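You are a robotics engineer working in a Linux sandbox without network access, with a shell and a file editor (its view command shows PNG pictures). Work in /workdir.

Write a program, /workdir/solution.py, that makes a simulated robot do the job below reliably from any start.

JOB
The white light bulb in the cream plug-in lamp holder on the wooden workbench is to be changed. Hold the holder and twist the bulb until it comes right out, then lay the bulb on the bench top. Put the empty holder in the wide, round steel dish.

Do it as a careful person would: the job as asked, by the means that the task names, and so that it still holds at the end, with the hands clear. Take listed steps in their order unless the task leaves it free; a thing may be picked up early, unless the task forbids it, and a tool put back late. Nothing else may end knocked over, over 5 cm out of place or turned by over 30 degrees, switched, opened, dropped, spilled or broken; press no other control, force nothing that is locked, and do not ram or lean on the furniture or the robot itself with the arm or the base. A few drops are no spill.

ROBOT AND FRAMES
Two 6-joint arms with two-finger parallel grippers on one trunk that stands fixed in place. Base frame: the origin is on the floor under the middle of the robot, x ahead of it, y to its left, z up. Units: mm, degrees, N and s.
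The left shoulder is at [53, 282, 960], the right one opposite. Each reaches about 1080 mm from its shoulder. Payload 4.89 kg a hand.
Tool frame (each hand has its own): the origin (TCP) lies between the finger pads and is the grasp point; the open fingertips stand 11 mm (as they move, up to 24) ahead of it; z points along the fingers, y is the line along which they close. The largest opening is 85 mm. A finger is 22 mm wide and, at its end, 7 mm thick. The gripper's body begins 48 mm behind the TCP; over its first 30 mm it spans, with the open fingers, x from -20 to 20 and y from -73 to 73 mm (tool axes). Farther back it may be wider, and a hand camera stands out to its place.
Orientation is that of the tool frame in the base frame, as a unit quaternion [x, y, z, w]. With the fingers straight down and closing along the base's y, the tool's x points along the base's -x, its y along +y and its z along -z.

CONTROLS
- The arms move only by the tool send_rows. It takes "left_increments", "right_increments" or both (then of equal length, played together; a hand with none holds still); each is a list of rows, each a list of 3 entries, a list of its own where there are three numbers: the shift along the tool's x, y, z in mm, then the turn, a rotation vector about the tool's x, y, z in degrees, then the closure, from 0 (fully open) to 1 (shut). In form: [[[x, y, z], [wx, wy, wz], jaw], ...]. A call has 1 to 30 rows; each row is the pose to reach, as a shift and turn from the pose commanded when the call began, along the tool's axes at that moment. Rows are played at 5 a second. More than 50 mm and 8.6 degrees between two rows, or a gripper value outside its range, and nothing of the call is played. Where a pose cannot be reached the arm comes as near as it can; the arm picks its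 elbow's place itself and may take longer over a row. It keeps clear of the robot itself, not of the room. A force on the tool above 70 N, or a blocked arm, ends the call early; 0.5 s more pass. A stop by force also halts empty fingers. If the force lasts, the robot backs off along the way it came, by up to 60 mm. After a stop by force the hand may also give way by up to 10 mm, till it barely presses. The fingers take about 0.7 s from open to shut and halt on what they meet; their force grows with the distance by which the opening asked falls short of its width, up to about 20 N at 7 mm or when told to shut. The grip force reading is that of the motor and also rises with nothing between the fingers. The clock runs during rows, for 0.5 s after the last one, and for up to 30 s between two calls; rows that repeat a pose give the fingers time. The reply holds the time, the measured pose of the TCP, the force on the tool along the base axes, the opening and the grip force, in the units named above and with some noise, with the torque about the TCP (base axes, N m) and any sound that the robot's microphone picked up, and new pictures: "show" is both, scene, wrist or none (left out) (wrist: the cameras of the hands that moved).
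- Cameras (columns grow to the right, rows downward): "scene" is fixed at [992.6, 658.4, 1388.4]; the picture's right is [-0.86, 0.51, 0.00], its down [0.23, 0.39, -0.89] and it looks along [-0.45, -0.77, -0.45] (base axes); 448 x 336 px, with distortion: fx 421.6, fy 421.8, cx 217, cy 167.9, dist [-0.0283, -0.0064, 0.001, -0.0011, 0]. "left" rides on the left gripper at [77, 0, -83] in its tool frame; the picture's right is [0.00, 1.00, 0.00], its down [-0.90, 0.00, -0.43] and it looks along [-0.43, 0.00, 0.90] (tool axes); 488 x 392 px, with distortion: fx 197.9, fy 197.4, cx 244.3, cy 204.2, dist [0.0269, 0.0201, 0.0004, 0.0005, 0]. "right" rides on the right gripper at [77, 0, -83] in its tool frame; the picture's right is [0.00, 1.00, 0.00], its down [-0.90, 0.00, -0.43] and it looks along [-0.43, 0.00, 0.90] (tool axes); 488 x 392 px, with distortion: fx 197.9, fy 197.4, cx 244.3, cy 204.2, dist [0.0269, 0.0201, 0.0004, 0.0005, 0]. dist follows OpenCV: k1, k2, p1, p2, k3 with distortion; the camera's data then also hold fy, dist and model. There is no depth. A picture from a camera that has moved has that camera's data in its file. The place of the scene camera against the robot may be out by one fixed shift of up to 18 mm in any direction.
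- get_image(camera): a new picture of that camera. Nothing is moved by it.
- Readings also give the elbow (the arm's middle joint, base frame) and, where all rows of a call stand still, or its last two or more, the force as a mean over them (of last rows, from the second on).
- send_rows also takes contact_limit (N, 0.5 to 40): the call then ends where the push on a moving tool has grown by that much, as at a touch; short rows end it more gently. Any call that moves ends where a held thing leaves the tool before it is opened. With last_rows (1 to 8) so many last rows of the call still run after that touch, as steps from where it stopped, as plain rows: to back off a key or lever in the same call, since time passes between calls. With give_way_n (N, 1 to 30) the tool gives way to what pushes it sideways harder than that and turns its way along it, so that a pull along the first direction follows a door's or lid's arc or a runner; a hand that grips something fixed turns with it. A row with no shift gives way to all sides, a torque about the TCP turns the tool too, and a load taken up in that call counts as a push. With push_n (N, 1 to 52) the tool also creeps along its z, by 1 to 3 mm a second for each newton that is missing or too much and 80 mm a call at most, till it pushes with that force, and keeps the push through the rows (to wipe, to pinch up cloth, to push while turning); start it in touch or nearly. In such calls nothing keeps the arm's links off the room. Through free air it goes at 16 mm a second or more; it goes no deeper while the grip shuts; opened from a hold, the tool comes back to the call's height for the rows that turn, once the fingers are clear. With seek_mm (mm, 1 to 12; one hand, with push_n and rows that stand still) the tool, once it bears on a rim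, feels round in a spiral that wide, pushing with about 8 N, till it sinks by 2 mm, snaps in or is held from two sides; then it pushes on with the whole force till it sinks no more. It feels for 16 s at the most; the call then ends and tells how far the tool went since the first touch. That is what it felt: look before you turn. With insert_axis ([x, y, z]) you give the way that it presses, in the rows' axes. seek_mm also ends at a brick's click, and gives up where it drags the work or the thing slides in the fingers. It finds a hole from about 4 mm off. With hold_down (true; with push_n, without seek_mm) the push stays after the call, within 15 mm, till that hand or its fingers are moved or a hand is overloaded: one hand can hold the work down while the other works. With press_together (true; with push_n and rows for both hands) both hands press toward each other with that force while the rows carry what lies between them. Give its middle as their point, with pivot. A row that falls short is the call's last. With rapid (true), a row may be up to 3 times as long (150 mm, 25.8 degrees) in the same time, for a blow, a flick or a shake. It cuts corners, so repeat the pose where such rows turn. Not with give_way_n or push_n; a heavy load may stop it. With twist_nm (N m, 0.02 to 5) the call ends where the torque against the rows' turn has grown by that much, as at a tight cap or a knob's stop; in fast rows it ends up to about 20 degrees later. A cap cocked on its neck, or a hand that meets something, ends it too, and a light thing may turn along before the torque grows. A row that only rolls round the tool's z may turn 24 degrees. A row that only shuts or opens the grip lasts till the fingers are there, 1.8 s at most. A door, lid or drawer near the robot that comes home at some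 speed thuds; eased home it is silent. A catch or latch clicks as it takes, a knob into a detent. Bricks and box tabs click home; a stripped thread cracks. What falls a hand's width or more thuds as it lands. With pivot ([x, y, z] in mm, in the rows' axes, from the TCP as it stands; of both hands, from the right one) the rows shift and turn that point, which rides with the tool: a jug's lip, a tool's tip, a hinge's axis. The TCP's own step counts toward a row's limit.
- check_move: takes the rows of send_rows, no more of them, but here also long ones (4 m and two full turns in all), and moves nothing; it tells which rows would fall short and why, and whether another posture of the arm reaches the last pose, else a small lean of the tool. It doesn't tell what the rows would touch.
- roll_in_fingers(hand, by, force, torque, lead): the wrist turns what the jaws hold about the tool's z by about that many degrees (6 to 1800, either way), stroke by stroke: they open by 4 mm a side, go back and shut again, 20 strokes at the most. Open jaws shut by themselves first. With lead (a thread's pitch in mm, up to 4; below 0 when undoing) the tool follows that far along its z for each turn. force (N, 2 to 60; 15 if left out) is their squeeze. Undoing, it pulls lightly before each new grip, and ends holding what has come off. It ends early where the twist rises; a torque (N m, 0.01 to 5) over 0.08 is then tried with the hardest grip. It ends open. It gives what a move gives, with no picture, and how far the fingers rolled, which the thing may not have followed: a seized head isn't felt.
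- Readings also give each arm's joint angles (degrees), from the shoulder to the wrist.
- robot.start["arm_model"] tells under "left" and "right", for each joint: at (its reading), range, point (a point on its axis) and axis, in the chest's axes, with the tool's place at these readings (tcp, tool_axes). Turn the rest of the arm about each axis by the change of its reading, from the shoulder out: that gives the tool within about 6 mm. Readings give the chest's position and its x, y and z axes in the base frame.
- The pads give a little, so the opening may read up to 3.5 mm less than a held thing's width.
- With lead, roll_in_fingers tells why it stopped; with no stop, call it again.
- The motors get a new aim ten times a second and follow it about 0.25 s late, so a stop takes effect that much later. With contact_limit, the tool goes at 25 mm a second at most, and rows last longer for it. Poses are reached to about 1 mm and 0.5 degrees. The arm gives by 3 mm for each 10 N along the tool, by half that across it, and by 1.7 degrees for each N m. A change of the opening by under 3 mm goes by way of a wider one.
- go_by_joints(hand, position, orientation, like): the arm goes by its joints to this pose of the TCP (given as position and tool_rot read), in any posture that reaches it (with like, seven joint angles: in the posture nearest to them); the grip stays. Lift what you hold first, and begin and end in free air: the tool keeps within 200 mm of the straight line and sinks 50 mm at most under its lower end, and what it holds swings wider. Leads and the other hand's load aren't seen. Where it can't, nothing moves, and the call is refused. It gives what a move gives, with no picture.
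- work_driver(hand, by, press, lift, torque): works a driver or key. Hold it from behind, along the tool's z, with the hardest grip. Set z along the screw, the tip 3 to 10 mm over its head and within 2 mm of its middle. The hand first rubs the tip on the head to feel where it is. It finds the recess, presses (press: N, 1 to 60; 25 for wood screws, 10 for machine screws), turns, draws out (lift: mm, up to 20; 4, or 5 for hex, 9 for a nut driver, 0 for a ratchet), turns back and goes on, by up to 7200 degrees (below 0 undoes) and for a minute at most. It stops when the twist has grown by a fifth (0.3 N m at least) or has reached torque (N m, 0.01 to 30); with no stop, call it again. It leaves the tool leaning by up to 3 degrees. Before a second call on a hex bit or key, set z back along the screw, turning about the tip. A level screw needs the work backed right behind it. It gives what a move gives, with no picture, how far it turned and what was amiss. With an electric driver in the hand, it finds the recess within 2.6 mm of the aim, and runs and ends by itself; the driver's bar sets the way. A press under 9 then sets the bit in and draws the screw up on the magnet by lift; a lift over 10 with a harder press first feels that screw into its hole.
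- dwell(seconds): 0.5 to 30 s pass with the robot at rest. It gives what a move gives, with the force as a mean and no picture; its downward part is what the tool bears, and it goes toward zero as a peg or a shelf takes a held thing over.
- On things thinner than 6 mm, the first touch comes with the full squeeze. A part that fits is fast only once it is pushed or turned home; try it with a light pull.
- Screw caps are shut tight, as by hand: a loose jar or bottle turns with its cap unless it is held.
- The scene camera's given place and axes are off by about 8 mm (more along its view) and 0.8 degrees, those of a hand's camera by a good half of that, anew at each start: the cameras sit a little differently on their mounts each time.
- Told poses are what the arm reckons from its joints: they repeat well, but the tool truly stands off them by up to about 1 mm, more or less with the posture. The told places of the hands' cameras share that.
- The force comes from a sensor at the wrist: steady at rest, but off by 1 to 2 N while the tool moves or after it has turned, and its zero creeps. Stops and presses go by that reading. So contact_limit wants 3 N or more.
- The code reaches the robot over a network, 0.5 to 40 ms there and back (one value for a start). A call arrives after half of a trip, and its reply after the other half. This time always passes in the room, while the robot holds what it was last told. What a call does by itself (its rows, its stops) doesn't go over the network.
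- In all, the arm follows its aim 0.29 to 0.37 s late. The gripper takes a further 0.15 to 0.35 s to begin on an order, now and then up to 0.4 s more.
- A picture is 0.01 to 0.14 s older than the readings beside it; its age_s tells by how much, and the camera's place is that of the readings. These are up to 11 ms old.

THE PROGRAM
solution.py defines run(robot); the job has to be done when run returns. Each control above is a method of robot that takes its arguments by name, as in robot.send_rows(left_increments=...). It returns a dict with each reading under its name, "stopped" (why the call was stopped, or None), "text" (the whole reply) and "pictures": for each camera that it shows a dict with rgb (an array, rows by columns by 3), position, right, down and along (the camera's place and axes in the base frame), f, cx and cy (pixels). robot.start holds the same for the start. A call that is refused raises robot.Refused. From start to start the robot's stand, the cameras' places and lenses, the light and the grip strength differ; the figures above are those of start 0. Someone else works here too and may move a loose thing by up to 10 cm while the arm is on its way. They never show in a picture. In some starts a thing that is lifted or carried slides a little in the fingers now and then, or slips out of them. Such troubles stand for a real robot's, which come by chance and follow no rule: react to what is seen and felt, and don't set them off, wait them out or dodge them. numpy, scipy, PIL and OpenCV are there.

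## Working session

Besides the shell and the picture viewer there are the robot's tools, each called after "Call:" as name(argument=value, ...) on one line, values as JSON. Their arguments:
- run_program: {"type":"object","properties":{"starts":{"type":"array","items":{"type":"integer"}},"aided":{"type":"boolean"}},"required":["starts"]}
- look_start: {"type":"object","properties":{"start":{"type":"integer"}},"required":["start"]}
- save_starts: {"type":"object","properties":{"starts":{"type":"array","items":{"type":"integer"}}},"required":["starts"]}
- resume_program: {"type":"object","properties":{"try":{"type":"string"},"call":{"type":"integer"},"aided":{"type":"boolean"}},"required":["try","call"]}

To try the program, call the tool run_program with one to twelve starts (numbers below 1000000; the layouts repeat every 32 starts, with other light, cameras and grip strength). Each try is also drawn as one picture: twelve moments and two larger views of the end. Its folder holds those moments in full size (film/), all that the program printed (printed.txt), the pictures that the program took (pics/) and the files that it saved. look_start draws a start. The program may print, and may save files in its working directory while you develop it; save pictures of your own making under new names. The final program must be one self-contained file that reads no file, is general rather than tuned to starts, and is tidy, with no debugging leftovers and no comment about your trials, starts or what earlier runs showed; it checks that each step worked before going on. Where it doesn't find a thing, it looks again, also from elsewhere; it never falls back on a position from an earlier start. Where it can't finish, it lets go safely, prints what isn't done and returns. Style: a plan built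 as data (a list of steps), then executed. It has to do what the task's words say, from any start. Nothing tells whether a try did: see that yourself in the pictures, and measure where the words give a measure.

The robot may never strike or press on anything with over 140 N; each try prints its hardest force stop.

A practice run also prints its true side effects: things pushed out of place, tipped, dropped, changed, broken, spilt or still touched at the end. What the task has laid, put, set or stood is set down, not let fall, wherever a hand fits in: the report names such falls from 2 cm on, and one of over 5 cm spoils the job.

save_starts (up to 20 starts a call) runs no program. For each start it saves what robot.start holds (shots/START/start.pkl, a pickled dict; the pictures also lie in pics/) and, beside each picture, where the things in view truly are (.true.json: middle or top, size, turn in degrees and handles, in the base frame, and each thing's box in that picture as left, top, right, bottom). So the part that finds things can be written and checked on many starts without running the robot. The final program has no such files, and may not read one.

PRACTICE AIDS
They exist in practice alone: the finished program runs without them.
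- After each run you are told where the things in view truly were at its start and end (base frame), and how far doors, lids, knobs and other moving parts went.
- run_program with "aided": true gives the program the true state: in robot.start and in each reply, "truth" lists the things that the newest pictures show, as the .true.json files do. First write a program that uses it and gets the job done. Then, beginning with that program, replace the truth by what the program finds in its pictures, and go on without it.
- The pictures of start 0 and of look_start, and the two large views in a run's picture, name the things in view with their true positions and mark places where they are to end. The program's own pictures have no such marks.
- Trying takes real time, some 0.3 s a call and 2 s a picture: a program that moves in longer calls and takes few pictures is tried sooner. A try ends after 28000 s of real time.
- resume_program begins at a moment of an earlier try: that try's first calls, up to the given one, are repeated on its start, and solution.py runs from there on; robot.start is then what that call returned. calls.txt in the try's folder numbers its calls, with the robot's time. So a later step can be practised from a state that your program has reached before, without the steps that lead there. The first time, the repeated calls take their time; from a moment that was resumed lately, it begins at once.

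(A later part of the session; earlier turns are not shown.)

```bash
cd /workdir; cat src/a_geometry.py src/b_robot_model.py src/c_things.py
```

```text
from dataclasses import dataclass
from itertools import product
from typing import Callable

import cv2
import numpy as np
from scipy import ndimage
from scipy.spatial.transform import Rotation

HANDS = ("left", "right")
OTHER = {"left": "right", "right": "left"}
SIDE = {"left": 1, "right": -1}
UP = np.array([0.0, 0.0, 1.0])


class Trouble(Exception):
    """A step did not work out; the plan looks again and goes on from what it finds."""


# ---------------------------------------------------------------- geometry
# All helpers take single vectors or stacks of them. A pose is (position, 3 x 3 axes).

def norm(v):
    return np.linalg.norm(v, axis=-1)


def dot(a, b):
    return np.sum(a * b, axis=-1)


def col(x):
    return np.asarray(x)[..., None]


def unit(v):
    return np.asarray(v) / col(np.maximum(norm(v), 1e-9))


def flat(v, axis=UP):
    """The part of v that is square to the axis."""
    return v - axis * col(dot(v, axis))


def turn(axis, degrees):
    return Rotation.from_rotvec(axis * col(degrees), degrees=True).as_matrix()


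def apply(axes, v):
    return (axes @ col(v))[..., 0]


def inverse(axes):
    return np.swapaxes(axes, -1, -2)


def angle_about(axis, a, b):
    return np.degrees(np.arctan2(dot(axis, np.cross(a, b)), dot(flat(a, axis), b)))


def angle_between(a, b):
    return np.degrees(np.arctan2(norm(np.cross(a, b)), dot(a, b)))


def heading(azimuth, elevation=0.0):
    a, e = np.broadcast_arrays(np.radians(azimuth), np.radians(elevation))
    return np.stack([np.cos(a) * np.cos(e), np.sin(a) * np.cos(e), np.sin(e)], -1)


def slope_of(v):
    return np.degrees(np.arcsin(np.clip(v[..., 2], -1, 1)))


def frame(z, x):
    """Axes with this z, and with x as near to the given one as can be."""
    z = unit(z)
    z, x = np.broadcast_arrays(z, unit(flat(x, z)))
    return np.stack([x, np.cross(z, x), z], -1)


def pointing(azimuth, dip):
    """Tool axes with the fingers closing level; a dip over 90 brings the camera uppermost."""
    return frame(heading(azimuth, -dip), heading(azimuth, -dip - 90))


def degrees_apart(a, b):
    return np.degrees(Rotation.from_matrix(inverse(a) @ b).magnitude())


def grid(*values):
    """Every combination of the values, as one array for each."""
    return [g.ravel().astype(float) for g in np.meshgrid(*values, indexing="ij")]


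def cheapest(cost, surcharge):
    """The index with the least cost + surcharge(indices), or None where all are infinite."""
    order, best, lowest = np.argsort(cost), None, np.inf
    for rows in np.array_split(order, 1 + len(order) // 150):
        if not len(rows) or cost[rows[0]] >= lowest:
            break
        total = cost[rows] + surcharge(rows)
        if total.min() < lowest:
            best, lowest = rows[total.argmin()], total.min()
    return best


def unless(allowed):
    """An infinite cost wherever something is not allowed."""
    return np.where(allowed, 0.0, np.inf)



# ---------------------------------------------------------------- the robot's shape

FULL_OPENING = 85.0
CAMERA_AT = np.array([77.0, 0.0, -83.0])


def fingertip(opening):
    """How far the fingertips stand ahead of the TCP; they swing forward as they shut."""
    return np.sqrt(57.1 ** 2 - (opening / 2 - 4.9) ** 2) - 32.2


def hand_balls(opening):
    """The hand as balls (x, y, z, radius) in the tool frame."""
    tip, half = fingertip(opening), opening / 2
    balls = [(84, 0, -95, 27), (-42, 0, -98, 28), (0, 0, -115, 42), (0, 0, -150, 42), (0, 0, -190, 44)]
    for side in (-1, 1):
        balls += [(x, side * (half + 3.5), tip - z, 4.5) for x in (-7, 0, 7) for z in range(4, 37, 8)]
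        for x in (-7, 7):
            balls += [(x, side * (half + 11), tip - 46, 12), (x, side * (half + 21), tip - 48, 11),
                      (x, side * (half / 2 + 9), tip - 63, 12), (x, side * (half / 2 + 44), tip - 68, 12),
                      (x, side * 58, -76, 13)]
        balls.append((0, side * 18, -70, 24))
    return np.array(balls, float)


# What a hand sweeps when it rolls all the way round its z with the globe between its fingers.
ROLLING_HAND = np.array([(*(out * heading(azimuth))[:2], z, radius) for azimuth in range(0, 360, 20)
                         for out, z, radius in ((82, -95, 22), (60, -62, 15), (52, -28, 13), (38, 12, 6))]
                        + [(0, 0, -150, 40), (0, 0, -190, 42)])


class Arm:
    """Kinematics of one six-joint arm in its working posture: elbow up, wrist not flipped."""

    JOINTS = [0, 1, 3, 4, 5, 6]

    def __init__(self, model, chest):
        self.q0 = np.array(model["at"])[self.JOINTS]
        self.limits = np.array(model["range"])[self.JOINTS]
        self.points = np.array(model["point"])[self.JOINTS] + chest
        self.axes = unit(np.array(model["axis"])[self.JOINTS])
        self.tcp = np.array(model["tcp"]) + chest
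        self.tool = frame(model["tool_axes"][2], np.array(model["tool_axes"][0]))
        self.wrist = self.points[5] - flat(self.points[5] - self.points[4], self.axes[4])

    def forward(self, q):
        """The tool's pose and the arm's links as balls, for rows of joint angles."""
        axes, shift, joints = np.eye(3), np.zeros((len(q), 3)), []
        marks = [*self.points[:5], self.wrist]
        for point, mark, axis, angle in zip(self.points, marks, self.axes, (q - self.q0).T):
            joints.append(apply(axes, mark) + shift)
            step = turn(axis, angle)
            shift, axes = shift + apply(axes, point - apply(step, point)), axes @ step
        elbow, first, second, third = joints[2:]
        links = [(elbow + (first - elbow) * t, 45) for t in np.linspace(0.2, 0.85, 5)]
        links += [(elbow, 75), (first, 68), ((first + second) / 2, 48), (second, 70),
                  ((second + third) / 2, 48), (third, 65)]
        balls = np.stack([np.column_stack([c, np.full(len(q), r)]) for c, r in links], 1)
        return apply(axes, self.tcp) + shift, axes @ self.tool, balls

    def solve(self, position, axes):
        """Joint angles for rows of poses, and the degrees to spare (below 0: out of reach)."""
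        P, A, n = self.points, self.axes, self.axes[1]
        moved = axes @ self.tool.T
        wrist = position + apply(moved, self.wrist - self.tcp) - P[0]
        offset = dot(self.wrist - P[0], n) / np.maximum(norm(flat(wrist)), 1.0)
        side = np.sign(angle_about(A[0], self.wrist - P[0], n))
        swing = angle_about(A[0], n, wrist) + side * np.degrees(np.arccos(np.clip(offset, -1, 1)))
        back = turn(A[0], -swing)
        last = apply(back @ moved, A[5])
        fifth = unit(np.cross(n, last)) * np.sign(dot(np.cross(n, A[5]), A[4]))
        total = angle_about(n, A[4], fifth)
        pitched = turn(n, total)
        goal = flat(apply(back, wrist) + P[0] - apply(pitched, self.wrist - P[3]) - P[1], n)
        upper, fore = flat(P[2] - P[1], n), flat(P[3] - P[2], n)
        cosine = (dot(goal, goal) - dot(upper, upper) - dot(fore, fore)) / (2 * norm(upper) * norm(fore))
        bend = np.degrees(np.arccos(np.clip(cosine, -1, 1))) - angle_about(n, upper, fore)
        lift = angle_about(n, upper + apply(turn(n, bend), fore), goal)
        yaw = angle_about(A[4], A[5], apply(inverse(pitched), last))
        rest = inverse(pitched @ turn(A[4], yaw)) @ back @ moved
        roll = angle_about(A[5], A[4], apply(rest, A[4]))
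        q = self.q0 + np.stack([swing, lift, bend * dot(A[2], n), (total - lift - bend) * dot(A[3], n),
                                yaw, roll], -1)
        middle = self.limits.mean(1)
        q = (q - middle + 180) % 360 - 180 + middle
        spare = np.minimum(q - self.limits[:, 0], self.limits[:, 1] - q).min(-1)
        return q, np.minimum(spare - 5, np.minimum(q[..., 2] - 14, 72 - np.abs(q[..., 4] - 90)))

    def body(self, q, tool):
        """The arm and the tool's balls in the base frame, for rows of joint angles."""
        position, axes, links = self.forward(q)
        return np.concatenate([place_balls(tool, position, axes), links], 1)


def place_balls(balls, position, axes):
    centres = position[..., None, :] + balls[:, :3] @ inverse(axes)
    return np.concatenate([centres, np.broadcast_to(balls[:, 3:], (*centres.shape[:-1], 1))], -1)


def gap(a, b):
    """The least distance between two sets of balls."""
    return np.min([(norm(a[..., :3] - ball[..., None, :3]) - a[..., 3] - ball[..., 3:]).min(-1)
                   for ball in np.moveaxis(b, -2, 0)], 0)

# ---------------------------------------------------------------- the things

@dataclass(frozen=True, eq=False)
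class Shape:
    """A body of revolution. Places on it are (distance along the axis, radius) in mm."""
    name: str
    profile: tuple          # its solid outline
    flanks: tuple           # straight stretches of the outline: (from, to, points to sample)
    rims: tuple             # sharp circular edges: (place, points to sample)
    globe: bool             # whether it ends in the bulb's globe
    rests: tuple            # how it may lie: (height of the origin, slope of the axis), the usual way first
    middle: float           # where along the axis it is said to be
    inside: tuple           # where along the axis its colour shows
    darkest: float          # how much darker than the wood it may look (logarithm)
    colour: float           # how much its being paler than the wood adds to a match
    sure: float             # the least match, colour included, that counts as having found it
    grip: float = 0.0       # where along the axis it is picked up
    gripped: tuple = ()     # the stretches of the axis by which it can be held

    def radius(self, s):
        return np.interp(s, *np.transpose(self.profile), left=0.0, right=0.0)


# Holder and bulb share one origin, the middle of the holder's mouth; the axis points to the globe.
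GLOBE_AT, GLOBE_RADIUS = 54.5, 30.0
PLUG_AT, COLLAR_AT, PINS_AT = -50.0, -9.0, -81.0
THREAD_PITCH = 3.6
DISH_RADIUS, DISH_HEIGHT, DISH_FLOOR = 74.0, 42.0, 12.0

_PLUG, _COLLAR = ((-63.5, 16.9), (-30.0, 16.6)), ((-26.0, 19.9), (0.0, 20.8))
_CAP, _CONE = ((-10.5, 12.5), (5.0, 12.8)), ((5.1, 14.0), (45.0, 28.2))
_GLOBE = tuple((GLOBE_AT + GLOBE_RADIUS * np.sin(a), GLOBE_RADIUS * np.cos(a))
               for a in np.radians(range(-10, 91, 10)))
_HOLDER_FLANKS = ((*_PLUG, 10), (_PLUG[1], _COLLAR[0], 2), (*_COLLAR, 8))
_HOLDER_STRETCHES = ((-63.5, -30.0), (-26.0, 0.0))
_HOLDER_RIMS = ((_PLUG[0], 16), (_COLLAR[1], 20), ((0.0, 13.6), 12))

HOLDER = Shape("holder", _PLUG + _COLLAR, _HOLDER_FLANKS, _HOLDER_RIMS, globe=False,
               rests=((21, 4), (0, -90)), middle=-38.0, inside=(-55, -35, -12), darkest=1.2, colour=0.1, sure=0.52,
               grip=PLUG_AT, gripped=_HOLDER_STRETCHES)
BULB = Shape("bulb", _CAP + _CONE + _GLOBE, ((*_CONE, 9), (*_CAP, 4)), ((_CAP[0], 10), (_CONE[0], 10)), globe=True,
             rests=((15, 16), (53, -25), (80, -65), (85, -90)), middle=GLOBE_AT, inside=(20, 40, GLOBE_AT),
             darkest=0.7, colour=0.3, sure=0.72, grip=GLOBE_AT, gripped=((GLOBE_AT, GLOBE_AT),))
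LAMP = Shape("lamp", _PLUG + _COLLAR + _CONE + _GLOBE, (*_HOLDER_FLANKS, (*_CONE, 9)), _HOLDER_RIMS, globe=True,
             rests=((28, 9),), middle=GLOBE_AT, inside=(-13, 20, 40, GLOBE_AT), darkest=0.7, colour=0.3, sure=0.74,
             grip=PLUG_AT, gripped=_HOLDER_STRETCHES)
DISH = Shape("dish", ((0.0, 60.0), (2.0, 60.0)), (), (((DISH_HEIGHT, DISH_RADIUS), 48),), globe=False,
             rests=((0, 90),), middle=1.0, inside=(1,), darkest=2.5, colour=0.3, sure=0.72)


@dataclass
class Thing:
    """A shape at a place, or at rows of places: in the base frame or, while held, in a tool's frame."""
    shape: Shape
    origin: np.ndarray
    axis: np.ndarray
    match: float = 0.0

    def at(self, s):
        return self.origin + self.axis * col(s)

    def middle(self):
        return self.at(self.shape.middle)

    def carried(self, position, axes):
        return Thing(self.shape, position + apply(axes, self.origin), apply(axes, self.axis), self.match)

    def seen_from(self, position, axes):
        return self.carried(-apply(inverse(axes), position), inverse(axes))

    def shift_from(self, other):
        """How far its ends lie from those of another pose of it."""
        ends = [self.shape.profile[0][0], self.shape.profile[-1][0]]
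        return norm(self.at(ends) - other.at(ends)).max()

    def underside(self):
        s, r = np.transpose(self.shape.profile)
        rise = self.axis[..., 2:]
        return (self.origin[..., 2:] + s * rise - r * np.sqrt(np.maximum(1 - rise ** 2, 0))).min(-1)

    def balls(self):
        if self.shape is DISH:
            return np.array([(*(self.at(DISH_HEIGHT - down) + (DISH_RADIUS - inward) * heading(azimuth)), 8)
                             for down, inward in ((7, 4), (21, 8)) for azimuth in range(0, 360, 10)])
        places = [] if self.shape is BULB else [(PINS_AT + 8, 11), (-55, 18), (-38, 17), (-14, 22)]
        places += [(-2, 14), (20, 20), (GLOBE_AT, GLOBE_RADIUS)] if self.shape.globe else []
        return np.array([(*self.at(s), r) for s, r in places])
```

```bash
cd /workdir; cat src/d_vision.py src/e_bench.py
```

```text
# ---------------------------------------------------------------- seeing

class View:
    """One picture from a hand's camera, with its edges and with what the robot hides in it."""

    BLURS = (0.0, 1.2, 2.5, 5.0)

    def __init__(self, picture, shift, robot_balls):
        self.picture = picture
        self.position = np.array(picture["position"]) + shift
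        self.axes = np.array([picture["right"], picture["down"], picture["along"]], np.float32).T
        self.lens = np.array([[picture["f"], 0, picture["cx"]],
                              [0, picture.get("fy", picture["f"]), picture["cy"]], [0, 0, 1]], np.float32)
        self.dist = np.array(picture.get("dist", np.zeros(5)), np.float32)
        self.log_rgb = np.log(picture["rgb"].astype(np.float32) + 12)
        grey = self.log_rgb.mean(2)
        self.grain = np.tanh(40 * (cv2.GaussianBlur(grey, (0, 0), 0.8) - cv2.GaussianBlur(grey, (0, 0), 2.5)))
        self.edges = self._edges()
        self.depth = self._depth(robot_balls)

    def _edges(self):
        """Edge strength from 0 to 1, as a vector at twice the edge normal's angle, at each blur."""
        smooth = cv2.GaussianBlur(self.log_rgb, (0, 0), 0.8)
        grey = smooth.mean(2, keepdims=True)
        smooth = grey + 2 * (cv2.GaussianBlur(smooth, (0, 0), 0.8) - cv2.GaussianBlur(grey, (0, 0), 0.8)[..., None])
        gx, gy = (cv2.Sobel(smooth, cv2.CV_32F, dx, 1 - dx, scale=1 / 8) for dx in (1, 0))
        xx, yy, xy = (gx * gx).mean(2), (gy * gy).mean(2), (gx * gy).mean(2)
        shading = sum(cv2.GaussianBlur(g, (0, 0), 3.5) ** 2 for g in (gx, gy)).mean(2)
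        sharp = np.clip(1.25 * (1 - shading / (xx + yy + 1e-9)), 0, 1)
        field = np.dstack([xx - yy, 2 * xy]) * col(sharp / (cv2.dilate(xx + yy, np.ones((5, 5))) + 0.018 ** 2))
        return [cv2.GaussianBlur(field, (0, 0), blur) * np.hypot(1, blur) if blur else field
                for blur in self.BLURS]

    def _depth(self, balls):
        """For each pixel, how far its ray goes before it meets one of the balls."""
        rows, columns = self.log_rgb.shape[:2]
        pixels = np.dstack(np.meshgrid(np.arange(1, columns, 3.0), np.arange(1, rows, 3.0)))
        rays = cv2.undistortPoints(pixels.reshape(-1, 1, 2), self.lens, self.dist)[:, 0]
        rays = unit(np.column_stack([rays, np.ones(len(rays))])) @ self.axes.T
        centres = balls[:, :3] - self.position
        outside = norm(centres) > balls[:, 3] + 5
        centres, radii = centres[outside], balls[outside, 3]
        along = rays @ centres.T
        inside = (radii + 1) ** 2 - dot(centres, centres) + along ** 2
        reach = np.where((inside > 0) & (along > 0), along - np.sqrt(np.abs(inside)), 9999.0).min(1)
        depth = cv2.erode(reach.reshape(pixels.shape[:2]).astype(np.float32), np.ones((2, 2)))
        return cv2.resize(depth, (columns, rows), interpolation=cv2.INTER_NEAREST)

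    def pale(self, wood, darkest):
        """From 0 to 1, how much each pixel looks white, cream or grey beside this wood."""
        colour = cv2.GaussianBlur(self.log_rgb, (0, 0), 1.2) - wood
        green, blue = np.moveaxis(np.diff(colour, axis=2), 2, 0)
        signs = [(green + blue - 0.02) / 0.14, (0.6 - green - blue) / 0.1,
                 (0.1 - np.abs(blue - 1.2 * green)) / 0.04, (colour.mean(2) + darkest) / 0.2]
        return np.clip(np.min(signs, 0), 0, 1)

    def project(self, points):
        """Columns and rows of base-frame points; those outside the lens's field land far off."""
        local = (points - self.position).astype(np.float32) @ self.axes
        ahead = np.maximum(local[..., 2], 1e-2)
        x, y = np.clip(local[..., 0] / ahead, -3, 3), np.clip(local[..., 1] / ahead, -3, 3)
        k1, k2, p1, p2, k3 = self.dist
        r = np.minimum(x * x + y * y, 3)
        gain = 1 + r * (k1 + r * (k2 + r * k3))
        return (self.lens[0, 2] + self.lens[0, 0] * (x * gain + 2 * p1 * x * y + p2 * (r + 2 * x * x)),
                self.lens[1, 2] + self.lens[1, 1] * (y * gain + 2 * p2 * x * y + p1 * (r + 2 * y * y)))

    def sample(self, image, points):
        return cv2.remap(image, *self.project(points), cv2.INTER_LINEAR)

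    def shows(self, points):
        depth = cv2.remap(self.depth, *self.project(points), cv2.INTER_NEAREST)
        return depth > norm(points - self.position)

    def agreement(self, points, pieces, slack):
        """How many pixels of these line pieces lie on edges, give or take `slack` mm, and their lengths."""
        u, v = self.project(points)
        du, dv = self.project(points + pieces)
        du, dv = du - u, dv - v
        pixels = slack * self.lens[0, 0] / norm(points[0, 0] - self.position)
        level = int(np.argmin(np.abs(np.array(self.BLURS) - pixels)))
        edge, length = cv2.remap(self.edges[level], u, v, cv2.INTER_LINEAR), np.hypot(du, dv) + 1e-4
        return (edge[..., 0] * (dv * dv - du * du) - edge[..., 1] * 2 * du * dv) / length, length


def outline(shape, origin, axis, eye):
    """A shape's outline as seen from the eye, as points and short line pieces, for rows of its poses."""
    origin, axis = origin[:, None].astype(np.float32), axis[:, None].astype(np.float32)
    to_eye = eye.astype(np.float32) - origin
    along, off = dot(to_eye, axis), norm(flat(to_eye, axis)) + 1e-3
    front = unit(flat(to_eye, axis))
    side = np.cross(axis, front)
    parts = []

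    def circle(centre, radius, u, v, count, near_weight=1.0, far_weight=1.0):
        angles = np.linspace(0, 2 * np.pi, count, endpoint=False, dtype=np.float32)
        cos, sin = col(np.cos(angles)), col(np.sin(angles))
        length = 2 * np.pi * radius / count * np.where(cos > 0, near_weight, far_weight)
        parts.append((centre + radius * (u * cos + v * sin), (v * cos - u * sin) * length))

    for (s0, r0), (s1, r1), count in shape.flanks:
        slope = (r1 - r0) / (s1 - s0)
        s = col(s0 + (s1 - s0) * (np.arange(count, dtype=np.float32) + 0.5) / count)
        cos = col(np.clip((r0 + slope * (along - s0)) / off, -1, 1))
        for sign in (-1, 1):
            out = front * cos + side * sign * np.sqrt(1 - cos ** 2)
            points = origin + axis * s + out * (r0 + slope * (s - s0))
            piece = (axis + slope * out) * (s1 - s0) / count * (np.abs(cos) < 1)
            parts.append((points, np.broadcast_to(piece, points.shape)))
    for (s, r), count in shape.rims:
        # Rims seen edge-on fall on one line, which is to count only once.
        opened = col(np.minimum(np.abs(along - s) / off * 4, 1))
        circle(origin + axis * s, r, front, side, count, opened if r < shape.radius(s) - 3 else 1.0, opened)
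    if shape.globe:
        ray = to_eye - axis * GLOBE_AT
        near = GLOBE_RADIUS / col(np.maximum(norm(ray), GLOBE_RADIUS + 1))
        circle(origin + axis * GLOBE_AT + ray * near ** 2, GLOBE_RADIUS * np.sqrt(1 - near ** 2),
               side, np.cross(unit(ray), side), 36)
    return [np.concatenate(arrays, 1) for arrays in zip(*parts)]


def in_sight(thing, points, view):
    """Which of a thing's outline points neither the thing itself nor the robot hides."""
    steps = np.array([0, 3, 6, 10, 15, 22, 30, 40, 52, 66, 82, 100, 125])
    ray = points[:, None] + unit(view.position - points)[:, None] * col(steps) - thing.origin
    depth = thing.shape.radius(dot(ray, thing.axis)) - norm(flat(ray, thing.axis))
    return (depth[:, 1:] < 0.6).all(1) & ((depth[:, 0] < 0.3) | (dot(ray[:, 0], thing.axis) < 2)) \
        & view.shows(points[None])[0]


def climb(score, start, spread, rounds, tries):
    """Maximise score(rows of parameters, their mean, share of the spread left) by sampling."""
    random = np.random.default_rng(0)
    mean, cover = np.array(start, float), np.diag(np.square(spread, dtype=float))
    for _ in range(rounds):
        samples = random.multivariate_normal(mean, cover, tries)
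        samples[0] = mean
        share = np.sqrt(np.mean(np.diag(cover) / np.square(spread)))
        best = samples[np.argsort(-score(samples, share))[:tries // 10]]
        cover = 0.3 * cover + 0.7 * (best - mean).T @ (best - mean) / len(best)
        mean = best.mean(0)
    return mean


def match(shape, origin, axis, views, slack):
    """How well rows of poses fit the views, from 0 to about 1; the more outline shows, the better.

    The first row decides what is hidden.
    """
    on_edges, in_all = np.zeros(len(origin)), np.full(len(origin), 1.0)
    for view in views:
        points, pieces = outline(shape, origin, axis, view.position)
        seen = in_sight(Thing(shape, origin[0], axis[0]), points[0], view)
        if seen.any():
            found, lengths = view.agreement(points[:, seen], pieces[:, seen], slack)
            on_edges += found.sum(1)
            in_all += 0.6 * lengths.sum(1) + 70 * view.lens[0, 0] / norm(origin[0] - view.position)
    return on_edges / in_all


def refine(thing, views, mm, degrees, misfit, rounds=16, tries=250):
    """The pose near the given one that best fits the views, less what `misfit` holds against it."""
    shape, across = thing.shape, frame(thing.axis, np.array([0.6, 0.8, 0.1]))[:, :2]
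    pivot = np.mean([shape.profile[0][0], shape.profile[-1][0]])

    def poses(x):
        axis = unit(thing.axis + np.radians(x[:, 3:]) @ across.T)
        return Thing(shape, thing.at(pivot) + x[:, :3] - axis * pivot, axis)

    def score(x, share):
        rows = poses(x)
        return match(shape, rows.origin, rows.axis, views, 0.4 * mm * share) - misfit(rows)

    best = poses(climb(score, np.zeros(5), [mm] * 3 + [degrees] * 2, rounds, tries)[None])
    quality = match(shape, best.origin, best.axis, views, 0.0) - misfit(best)
    return Thing(shape, best.origin[0], best.axis[0], float(quality[0]))


def resting_on(height, above=16.0):
    """A misfit for poses that sink into the bench, or float higher than something flat on it."""
    def misfit(rows):
        air = rows.underside() - height
        tipped = 60 * (1 - rows.axis[:, 2] ** 2) if rows.shape is DISH else 0.0
        return 0.004 * (air - np.clip(air, -2, above)) ** 2 + tipped
    return misfit


def in_fingers(before, views, position, axes, opening):
    """How a held thing sits now. A slide shifts it a little, but may swing it far round the pads."""
    shape, closing = before.shape, axes[:, 1]
    pads = position + axes[:, 2] * (fingertip(opening) - 16)
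    stretch = min(shape.gripped, key=lambda ends: abs(2 * shape.radius(np.mean(ends)) - 1 - opening))

    def misfit(rows):
        off = rows.at(np.clip(dot(pads - rows.origin, rows.axis), *stretch)) - pads
        changed = np.minimum(angle_between(rows.axis, before.axis) / 20, 1)
        return 0.012 * (off @ closing) ** 2 + 0.004 * np.maximum(norm(off) - 17, 0) ** 2 \
            + 20 * (rows.axis @ closing) ** 2 + (0.1 if shape is BULB else 0.02) * changed

    place = np.clip(dot(pads - before.origin, before.axis), *stretch)
    gripped = pads + flat(before.at(place) - pads, closing)
    steps = sorted(range(-14, 15, 2), key=abs)
    shifts = np.column_stack(grid(steps, (0,), steps)) @ axes.T
    guesses = []
    for swing in range(-128, 129, 4):
        axis = np.tile(turn(closing, swing) @ unit(flat(before.axis, closing)), (len(shifts), 1))
        rows = Thing(shape, gripped + shifts - axis * place, axis)
        score = match(shape, rows.origin, axis, views, 1.0) - misfit(rows)
        guesses.append(Thing(shape, rows.origin[score.argmax()], axis[0], score.max()))
    guesses = [before, guesses[len(guesses) // 2]] + sorted(guesses, key=lambda thing: -thing.match)[:7]
    return max((refine(guess, views, 2.0, 2.5, misfit, 12, 150) for guess in guesses), key=lambda thing: thing.match)


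def camera_shift(shots):
    """Where a hand's camera truly sits, in the tool frame, from how it sees its own finger pads.

    shots: (view, tool position, tool axes, opening) for pictures with nothing between the fingers.
    """
    def pad_edges(opening):
        tip, half = fingertip(opening), opening / 2
        lines = np.array([[(-11.3, half, tip - 30), (-11.3, half, tip - 6)],
                          [(-7, half, tip - 0.9), (3, half, tip - 0.9)],
                          [(7.7, half + 1.5, tip - 0.3), (7.7, half + 5.5, tip - 0.3)]])
        pieces = [(a + (b - a) * t, unit(b - a)) for side in (-1, 1) for a, b in lines * [1, side, 1]
                  for t in np.linspace(0, 1, 5)]
        return np.swapaxes(pieces, 0, 1)

    def score(shifts, share):
        total = -0.001 * dot(shifts, shifts)
        for view, position, axes, opening in shots:
            points, pieces = pad_edges(opening)
            placed = position + (points - shifts[:, None]) @ axes.T
            found, lengths = view.agreement(placed, pieces @ axes.T, 1.6 * share)
            total = total + (found / lengths).mean(1) / len(shots)
        return total

    return climb(score, np.zeros(3), [4.0] * 3, 14, 300)

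# ---------------------------------------------------------------- the bench

class Bench:
    """The bench top: its height, and a map of where it is bare wood."""

    CELL = 4.0
    CORNER = np.array([400.0, -700.0])
    PLACES = CORNER + CELL * np.dstack(np.mgrid[:225, :350])
    CLUTTER = 35.0      # how high whatever is not bare wood is taken to stand

    def __init__(self, pairs):
        """pairs: for each camera, two views from above. Bare wood has the last word on the height."""
        views = [view for pair in pairs for view in pair]
        self.bare = np.zeros(self.PLACES.shape[:2], bool)
        self.height = self._level(pairs, self.PLACES[::2, ::2].reshape(-1, 2), np.arange(600.0, 1060.0, 4.0))
        self.update(views)
        wood = self.PLACES[self.distance > 12]
        if len(wood) < 500:
            raise Trouble("too little of the bench top is in sight")
        self.height = self._level(pairs, wood[::1 + len(wood) // 20000], self.height + np.arange(-30, 8, 0.5))
        self.update(views)

    @staticmethod
    def _level(pairs, places, heights):
        """The height at which the two views of each pair show the same grain at these places."""
        def likeness(height):
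            points, total = np.column_stack([places, np.full(len(places), height)])[None], 0.0
            for pair in pairs:
                seen = pair[0].shows(points) & pair[1].shows(points)
                a, b = (view.sample(view.grain, points)[seen] for view in pair)
                total += a @ b / np.sqrt((a @ a + 10) * (b @ b + 10)) * np.sqrt(seen.mean())
            return total
        return max(heights, key=likeness)

    def _from_above(self, view):
        """The view's colours on the map, and where on the map it looks down on the bench."""
        points = np.dstack([self.PLACES, np.full(self.bare.shape, self.height)])
        steep = unit(view.position - points)[..., 2] > 0.7
        return (cv2.GaussianBlur(view.sample(view.log_rgb, points), (0, 0), 0.8),
                ndimage.binary_erosion(view.shows(points) & steep, iterations=3))

    def wood(self, view):
        """The colour of bare wood in a view: where the map knows none, that of its lighter parts."""
        colour, seen = self._from_above(view)
        if np.sum(seen & self.bare) > 300:
            return np.median(colour[seen & self.bare], 0)
        colours = view.log_rgb[::4, ::4].reshape(-1, 3)
        return np.median(colours[colours.mean(1) > np.percentile(colours.mean(1), 90) - 0.4], 0)

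    def update(self, views):
        """Renew the map wherever these views show the bench from above."""
        shown, taken = np.zeros_like(self.bare), np.zeros_like(self.bare)
        for view in views:
            colour, seen = self._from_above(view)
            colour -= self.wood(view)
            light = colour.mean(2)
            odd = (norm(np.diff(colour, axis=2)) > 0.11) | (light < -0.6) | (np.hypot(*np.gradient(light)) > 0.045)
            labels, _ = ndimage.label(odd & seen, np.ones((3, 3)))
            extents = [max(s.stop - s.start for s in box) for box in ndimage.find_objects(labels)]
            taken |= np.array([0, *extents])[labels] * self.CELL > 32
            shown |= seen
        self._set_bare(np.where(shown, ~taken, self.bare))

    def mark_taken(self, point):
        self._set_bare(self.bare & (norm(self.PLACES - point[:2]) > 20))

    def _set_bare(self, bare):
        self.bare, self.distance = bare, ndimage.distance_transform_edt(bare) * self.CELL

    def room(self, points):
        """How far it is from under these points to the nearest place that is not bare."""
        cells = np.rint((points[..., :2] - self.CORNER) / self.CELL).astype(int)
        cells = np.clip(cells, 0, np.array(self.bare.shape) - 1)
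        return self.distance[cells[..., 0], cells[..., 1]]

    def over_top(self, balls):
        return (balls[..., 2] - balls[..., 3]).min(-1) - self.height

    def in_clutter(self, balls):
        """By how many mm in all these balls reach into what may stand on the bench."""
        above = np.maximum(balls[..., 2] - self.height - self.CLUTTER, 0)
        return np.maximum(balls[..., 3] + 4 - np.hypot(self.room(balls), above), 0).sum(-1)

    def inward(self, points):
        """How far these points lie behind the bench's front edge."""
        return points[..., 0] - np.percentile(self.PLACES[self.distance > 12][:, 0], 0.5) + 12


def search(shape, views, bench, near=None, within=170.0, keep=4):
    """Where a shape may be resting, anywhere or near a place, the best-fitting pose first."""
    places = bench.PLACES[::2, ::2].reshape(-1, 2)
    if near is not None:
        places = places[norm(places - near[:2]) < within]
    pale = [view.pale(bench.wood(view), shape.darkest) for view in views]
    around = heading([0, 90, 180, 270]) / 2
    spots = np.array([(s, *(shape.radius(s) * offset)) for s in shape.inside for offset in around])

    def good_sight(middles):
        """For each view, whether it looks down on these places with nothing in the way."""
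        fringe = middles[:, None] + 80 * around
        return np.array([view.shows(fringe).all(1) & (unit(view.position - middles)[:, 2] > 0.7) for view in views])

    def over_views(sight, values):
        return (sight * np.array(values)).sum(0) / (sight.sum(0) + 1e-6)

    def paleness(sight, points):
        return over_views(sight, [view.sample(image, points).mean(1) for view, image in zip(views, pale)])

    def colour_bonus(sight, origin, axis):
        return shape.colour * paleness(sight, origin[:, None] + axis[:, None] * spots[:, :1] + spots[:, 1:])

    def edge_score(view, origin, axis):
        points, pieces = (a[:, ::2] for a in outline(shape, origin, axis, view.position))
        found, lengths = view.agreement(points, pieces, 3.0)
        return (found * view.shows(points)).sum(1) / lengths.sum(1)

    found = []
    for (rise, slope), under in product(shape.rests, (0,) if near is None else (0, DISH_FLOOR)):
        level = bench.height + under + rise + shape.middle * np.sin(np.radians(slope))
        middles = np.column_stack([places, np.full(len(places), level)])
        middles = middles[paleness(good_sight(middles), middles[:, None] + shape.radius(shape.middle) * around) > 0.3]
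        if not len(middles):
            continue
        sight = good_sight(middles)
        for azimuth in range(0, 360, 360 if abs(slope) == 90 else 12 if slope > 0 else 30):
            axis = np.broadcast_to(heading(azimuth, slope), middles.shape)
            origin = middles - axis * shape.middle
            score = over_views(sight, [edge_score(view, origin, axis) for view in views]) \
                + colour_bonus(sight, origin, axis)
            found += [Thing(shape, origin[i], axis[i], score[i]) for i in np.argsort(-score)[:12] if sight[:, i].any()]
    fitted = []
    for thing in distinct(found, 6 * keep):
        sight = good_sight(thing.middle()[None])
        thing = refine(thing, [view for view, good in zip(views, sight) if good], 4.0, 6.0,
                       resting_on(bench.height), rounds=10, tries=150)
        thing.match += colour_bonus(sight, thing.origin[None], thing.axis[None])[0] - 0.08 * (sight.sum() < 2)
        fitted.append(thing)
    return distinct(fitted, keep)


def distinct(things, count):
    """The best-fitting few that differ in place or direction."""
    chosen = []
    for thing in sorted(things, key=lambda t: -t.match):
        if len(chosen) < count and all(norm(thing.middle() - other.middle()) > 14
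                                       or dot(thing.axis, other.axis) < 0.8 for other in chosen):
            chosen.append(thing)
    return chosen
```

```bash
cd /workdir; cat src/f_rig.py; cat dev/hook.py dev/scen.py dev/inject_body.py; cat dev/sh.sh dev/fits.sh dev/ed.py
```

```text
# ---------------------------------------------------------------- moving

class Rig:
    """The robot and what it knows of its surroundings. It moves only where there is room."""

    ROWS_PER_CALL, DEGREES_PER_ROW = 25, 5.5
    LINK_ROOM = 55.0            # how high the arm's links stay over the bench top, whatever stands on it
    DETOURS = ((12, 0), (25, 0), (45, 0), (80, 0), (130, 0), (80, 70), (130, 120), (200, 0), (200, 120),
               (300, 160))      # up from the lower end of a way, and toward the robot

    def __init__(self, robot):
        self.robot = robot
        self.readings = dict(robot.start)
        self.chest = np.array(robot.start["chest position"])
        self.arms = {hand: Arm(robot.start["arm_model"][hand], self.chest) for hand in HANDS}
        self.camera_shift = {hand: np.zeros(3) for hand in HANDS}
        self.closure = dict.fromkeys(HANDS, 0.0)
        self.bench = None
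        self.held = {}          # hand: the thing in it, in its tool frame
        self.gripped_at = {}    # hand: the opening at which it took hold of that
        self.lying = {}         # shape: the thing, for what is known to lie on the bench
        self.last_seen = {}     # shape: where to look for it first

    # readings

    def pose(self, hand):
        return (np.array(self.readings[hand + "_position"], float),
                Rotation.from_quat(self.readings[hand + "_tool_rot"]).as_matrix())

    def joints(self, hand):
        return np.array(self.readings[hand + "_joint angles"], float)[Arm.JOINTS]

    def opening(self, hand):
        return min(self.readings[hand + "_gripper_width"], FULL_OPENING)

    def hand_with(self, shape):
        return next((hand for hand, thing in self.held.items() if thing.shape is shape), None)

    def load(self, hand):
        """The thing in a hand, in the base frame."""
        return self.held[hand].carried(*self.pose(hand))

    def tool(self, hand, loaded=True):
        """A hand as it is now, as balls in its tool frame."""
        load = [self.held[hand].balls()] if loaded and hand in self.held else []
        return np.vstack([hand_balls(self.opening(hand)), *load])

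    def body(self, hand, loaded=True):
        links = self.arms[hand].forward(self.joints(hand)[None])[2][0]
        return np.vstack([place_balls(self.tool(hand, loaded), *self.pose(hand)), links])

    def call(self, control, **arguments):
        """Use one of the robot's controls, and make sure afterwards that nothing held is gone."""
        try:
            reply = getattr(self.robot, control)(**arguments)
        except self.robot.Refused as refusal:
            raise Trouble(f"{control} was refused: {refusal}") from None
        self.readings.update(reply)
        stop = reply.get("stopped") or ""
        for hand in list(self.held):
            if self.opening(hand) < 0.65 * self.gripped_at[hand] or f"({hand} hand): the held thing left" in stop:
                raise Trouble(f"the {self.let_go(hand).shape.name} is gone from the {hand} hand")
        return reply

    def take_hold(self, hand, thing):
        """Note that a hand has shut on a thing."""
        self.lying.pop(thing.shape, None)
        self.held[hand], self.gripped_at[hand] = thing.seen_from(*self.pose(hand)), self.opening(hand)

    def let_go(self, hand):
        """Note that a hand no longer holds its thing."""
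        thing = self.load(hand)
        del self.held[hand]
        self.last_seen[thing.shape] = thing.middle()
        return thing

    def look(self, hand, at_load_of=None):
        """A picture from a hand's camera. What is held counts as being in the way, unless it is looked at."""
        picture = self.call("get_image", camera=hand)["pictures"][hand]
        return View(picture, self.pose(hand)[1] @ self.camera_shift[hand],
                    np.vstack([self.body(each, each != at_load_of) for each in HANDS]))

    # room

    def clear_of_things(self, balls, ignore=None):
        things = [thing.balls() for shape, thing in self.lying.items() if shape is not ignore]
        return gap(balls, np.vstack(things)) if things else np.full(len(balls), np.inf)

    def hindrance(self, hand, position, axes, tool, height=Bench.CLUTTER, partner=None, apart=15.0, ignore=None):
        """What speaks against rows of poses; infinite where they are out of reach or too tight.

        height: the least room over the bench top; apart: the least room to the partner's balls,
        which are those of the other arm as it stands unless others are given.
        """
        q, spare = self.arms[hand].solve(position, axes)
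        cost = unless(spare > 0) + 0.6 * np.maximum(14 - spare, 0)
        rows = np.flatnonzero(spare > 0)
        if len(rows):
            balls = self.arms[hand].body(q[rows], tool)
            partner = self.body(OTHER[hand]) if partner is None else partner[rows]
            cost[rows] += unless((gap(balls, partner) > apart) & (self.clear_of_things(balls, ignore) > min(height, 12)))
            if self.bench:
                cost[rows] += unless(self.bench.over_top(balls) > height) + 0.25 * self.bench.in_clutter(balls) \
                    + unless(self.bench.over_top(balls[:, len(tool):]) > self.LINK_ROOM)
        return cost

    def bodies(self, hand, position, axes, tool):
        return self.arms[hand].body(self.arms[hand].solve(position, axes)[0], tool)

    # moves

    def follow(self, hand, positions, axes, **limits):
        """Play rows of poses. Tells whether a touch that was asked for ended them early."""
        for first in range(0, len(positions), self.ROWS_PER_CALL):
            part = slice(first, first + self.ROWS_PER_CALL)
            here, facing = self.pose(hand)
            turns = Rotation.from_matrix(facing.T @ axes[part]).as_rotvec(degrees=True)
            rows = [[shift.tolist(), rotation.tolist(), self.closure[hand]]
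                    for shift, rotation in zip((positions[part] - here) @ facing, turns)]
            stop = self.call("send_rows", **{hand + "_increments": rows + rows[-1:]}, **limits)["stopped"]
            if stop and limits and "as was asked" in stop:
                return True
            if stop:
                raise Trouble(f"the {hand} hand was stopped: {stop}")
            here, facing = self.pose(hand)
            if norm(here - positions[part][-1]) > 8 or degrees_apart(facing, axes[part][-1]) > 5:
                raise Trouble(f"the {hand} hand did not get where it was sent")
        return False

    def leg(self, hand, start, end, step):
        """Poses along a straight line, turning the way that the joints can follow."""
        arm = self.arms[hand]
        first, last = (arm.solve(position[None], axes[None])[0] for position, axes in (start, end))
        last[:, 5] -= 360 * np.round((last[:, 5] - first[:, 5]) / 360) * (degrees_apart(start[1], end[1]) < 10)
        t = np.linspace(0, 1, 200)
        positions, axes = start[0] + col(t) * (end[0] - start[0]), arm.forward(first + col(t) * (last - first))[1]
        rows = np.maximum(norm(np.diff(positions, axis=0)) / step,
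                          degrees_apart(axes[:-1], axes[1:]) / self.DEGREES_PER_ROW).cumsum()
        chosen = 1 + np.searchsorted(rows, np.linspace(0, rows[-1], int(rows[-1] + 1.9))[1:])
        return positions[chosen], axes[chosen]

    def travel(self, hand, position, axes):
        """Go through free air: straight if there is room, else up, across and down, as low as will do."""
        arm, tool, (here, facing) = self.arms[hand], self.tool(hand), self.pose(hand)
        if norm(position - here) < 3 and degrees_apart(facing, axes) < 1.5:
            return
        step, height = (18.0, Bench.CLUTTER - 3) if hand in self.held else (30.0, Bench.CLUTTER + 10)
        partner = self.body(OTHER[hand])
        q, spare = arm.solve(np.array([here, position]), np.array([facing, axes]))
        least_spare, apart = min(spare[0], 0) - 1, min(gap(arm.body(q, tool), partner).min() - 3, 15)
        low = min(here[2], position[2])
        for corners in [[here, position]] + [[np.array([x - back, y, max(z, low + up)]) for x, y, z in (here, position)]
                                             for up, back in self.DETOURS]:
            stops = [(here, facing), (corners[0], facing), (corners[1], axes), (position, axes)]
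            legs = [self.leg(hand, start, end, step) for start, end in zip(stops, stops[1:])]
            across = self.bodies(hand, np.vstack([corners[0], legs[1][0]]), np.vstack([facing[None], legs[1][1]]), tool)
            if self.clear_of_things(across).min() < 8 or (self.bench and self.bench.over_top(across).min() < height):
                continue
            positions, turns = (np.concatenate(parts) for parts in zip(*legs))
            q, spare = arm.solve(positions, turns)
            if spare.min() > least_spare and np.abs(np.diff(q, axis=0)).max(initial=0) < 25 \
                    and gap(arm.body(q, tool), partner).min() > apart:
                self.follow(hand, positions, turns)
                return
        raise Trouble(f"there is no free way for the {hand} hand")

    def feel(self, hand, position, axes=None, force=6.0, step=5.0):
        """Go slowly and straight. Tells whether the hand touched something on the way."""
        start = self.pose(hand)
        end = (position, start[1] if axes is None else axes)
        return self.follow(hand, *self.leg(hand, start, end, step), contact_limit=force)

    def back_off(self, hand, distance):
        position, axes = self.pose(hand)
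        return self.feel(hand, position - axes[:, 2] * distance, force=8.0)

    def set_fingers(self, hand, opening):
        """Open the fingers so far; 0 shuts them with full force. Tells where they halt."""
        self.closure[hand] = float(np.clip(1 - opening / FULL_OPENING, 0, 1))
        self.call("send_rows", **{hand + "_increments": [[[0, 0, 0], [0, 0, 0], self.closure[hand]]] * 3})
        return self.opening(hand)



# ======== development hook
import pickle as _pk, time as _tm, traceback as _tb
np.set_printoptions(precision=1,suppress=True,linewidth=200)
_LOG=[];_TXT=[];_TR={};_J=[None]
_N={'lamp':('plug-in lamp holder',-40.),'holder':('plug-in lamp holder',-40.),'bulb':('light bulb',35.),'dish':('steel parts dish',21.)}
def _p(*a): _TXT.append('%6.1f '%_J[0].readings.get('time_s',0)+' '.join(str(x) for x in a))
def _err(t):
    n,s=_N[t.shape.name]
    e='' if n not in _TR else ' err %s'%(t.at(s)-np.array(_TR[n]['centre']))
    return '%s m=%.2f at %s az %.0f sl %.0f%s'%(t.shape.name,t.match,t.at(s),np.degrees(np.arctan2(t.axis[1],t.axis[0])),slope_of(t.axis),e)
_call=Rig.call
def _c(self,control,**a):
    _J[0]=self
    try: return _call(self,control,**a)
    finally:
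        r=self.readings; _J.append(0)
        for t in r.get('truth') or []: _TR[t['name']]=t
        tag='/'.join(f.name for f in _tb.extract_stack() if f.name in Job.__dict__ or f.name in('travel','feel','back_off','set_fingers'))
        if control=='get_image':
            _LOG.append(dict(tag=tag,cam=a['camera'],pic=r['pictures'][a['camera']],state={k:v for k,v in r.items() if k not in('pictures','text')},held={h:(t.shape.name,t.origin,t.axis) for h,t in self.held.items()},shift=dict(self.camera_shift)))
            _p('#%d PIC'%(len(_J)-1),len(_LOG)-1,tag,a['camera'],[(t['name'][-6:],t['centre'],t.get('tilt')) for t in r.get('truth') or [] if t['name'] in ('plug-in lamp holder','light bulb','steel parts dish')])
        else:
            h='left' if 'left_increments' in a or a.get('hand')=='left' else 'right'; P,R=self.pose(h)
            _p('#%d'%(len(_J)-1),control[:4],tag,h,len(a.get(h+'_increments',[])),P,'z',np.round(R[:,2]*10),'w',r[h+'_gripper_width'],'q',self.joints(h).round(),'F',r.get(h+'_wrist_force'),(r.get('stopped') or '')[:90],r['text'][r['text'].find('sound'):][:80].replace('\n',' ') if 'sound' in r['text'] else '')
Rig.call=_c
_search,_refine,_cs=search,refine,camera_shift
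_in=[0]
def search(shape,views,*a,**k):
    t=_tm.time(); _in[0]=1; F=_search(shape,views,*a,**k); _in[0]=0
    _p('SEARCH %.1fs'%(_tm.time()-t),' | '.join(_err(f) for f in F[:3])); return F
def refine(*a,**k):
    f=_refine(*a,**k)
    if not _in[0]: _p('FIT',_err(f))
    return f
_inf=in_fingers
def in_fingers(*a):
    _in[0]=1; f=_inf(*a); _in[0]=0; _p("FIT",_err(f),"shift %.0f"%f.shift_from(a[0])); return f
def camera_shift(s):
    x=_cs(s); _p('SHIFT',x); return x
def _timed(n):
    f=globals()[n]
    def g(*a,**k):
        t=_tm.time(); r=f(*a,**k); _p('PLAN',n,'%.1fs'%(_tm.time()-t),None if r is None else r[0]); return r
    globals()[n]=g
for _n in('plan_grasp','plan_twisting','plan_hand_over','plan_set_down'): _timed(_n)
_att=attempt
def attempt(goal,act,job):
    _J[0]=job; _p('STEP',goal,'bench',job.bench and job.bench.height); ok=_att(goal,act,job); _p('OK' if ok else 'TROUBLE'); return ok
_run=run
def run(robot):
    try: _run(robot)
    finally:
        open('full.txt','w').write('\n'.join(_TXT)+'\n'); b=_J[0].bench
        _pk.dump(dict(log=_LOG,start=robot.start,bench=b and (b.height,b.bare)),open('log.pkl','wb'))
_SCEN={
 0:[('lay_bulb/make_way','sen',0,'drop','b'),('hand_over/close_on','sen',0,'drop','h')],
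 1:[('lay_bulb/bring','sen',1,'drop','b'),('put_holder_in_dish/bring/measure_load','get',0,'drop','h')],
 2:[('lay_bulb/lower','sen',0,'drop','h'),('put_holder_in_dish/bring/travel','sen',0,'dish',[-60,70,0])],
 4:[('twist_bulb_out','rol',0,'drop','l'),('hand_over/make_way','sen',1,'drop','h')],
 5:[('twist_bulb_out/back_off','sen',0,'drop','l')],
 6:[('lay_bulb/bring/measure_load','get',0,'drop','b'),('hand_over/bring/measure_load','get',0,'drop','h'),('put_holder_in_dish/make_way','sen',0,'dish',[30,-20,0])],
}
# events: (tag that the call's stack must contain, control, how many such calls to skip, action, hand)
_EV=[]
def _drop(J,h):
    for c in (max(0,1-(J.opening(h)+16)/85),1.0):
        r=J.robot.send_rows(**{h+'_increments':[[[0,0,0],[0,0,0],c]]*3})
    J.readings.update(r)
def _do(J,act,arg):
    _p('INJECT',act,arg); print('inject',act,arg)
    if act=='drop':
        h=J.hand_with({'b':BULB,'h':HOLDER,'l':LAMP}[arg])
        if h: _drop(J,h)
    if act=='dish':
        J.lying[DISH].origin=J.lying[DISH].origin+np.array(arg); J.last_seen[DISH]=J.lying[DISH].origin
_c1=Rig.call
def _c2(self,control,**a):
    tag='/'.join(f.name for f in _tb.extract_stack() if f.name in Job.__dict__ or f.name in('travel','feel','back_off','set_fingers'))
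    if _EV and _EV[0][0] in tag and control[:3]==_EV[0][1]:
        if _EV[0][2]>0: _EV[0][2]-=1
        else:
            e=_EV.pop(0); _do(self,e[3],e[4])
    return _c1(self,control,**a)
Rig.call=_c2
_run2=run
def run(robot):
    k=np.array(list(robot.start['left_position'])+list(robot.start['right_position']))
    s=min(_KEYS,key=lambda s:np.abs(np.array(_KEYS[s])-k).sum())
    _EV[:]=[list(e) for e in _SCEN.get(s,[])]
    _run2(robot)
#!/bin/bash
# sh.sh run [from-line] : compact log
tail -n +${2:-1} /workdir/runs/$1/full.txt | sed -e "s/('s dish[^)]*), //; s/the force on the tool changed.*/TOUCH/; s/stopped in row/row/; s/ send / /; s/  */ /g; s/\[ /[/g; s/\. / /g; s/\.0//g" | cut -c1-${3:-190}
#!/bin/bash
# fits.sh run [pattern] : pictures, fits, troubles
grep "PIC\|FIT\|TROUBLE\|STEP\|left the tool${2:+\|$2}" /workdir/runs/$1/full.txt | grep -v "survey\|close_look" | sed -e "s/('s dish[^)]*)[, ]*//; s/the force on the tool changed.*/TOUCH/; s/put_holder_in_dish/PUT/; s/twist_bulb_out/TW/; s/measure_load/ML/; s/  */ /g; s/\.0//g; s/\[ /[/g; s/'//g; s/ bench .*//; s/stopped in //; s/; the commanded.*//" | cut -c1-170
def sub(path, old, new, n=1):
    s=open('/workdir/src/'+path).read()
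    assert s.count(old)==n, (path, old, s.count(old))
    open('/workdir/src/'+path,'w').write(s.replace(old,new))
def between(path, a, b, new):
    s=open('/workdir/src/'+path).read()
    assert s.count(a)==1,(a,s.count(a)); i=s.index(a); j=s.index(b,i)
    open('/workdir/src/'+path,'w').write(s[:i]+new+s[j:])
```

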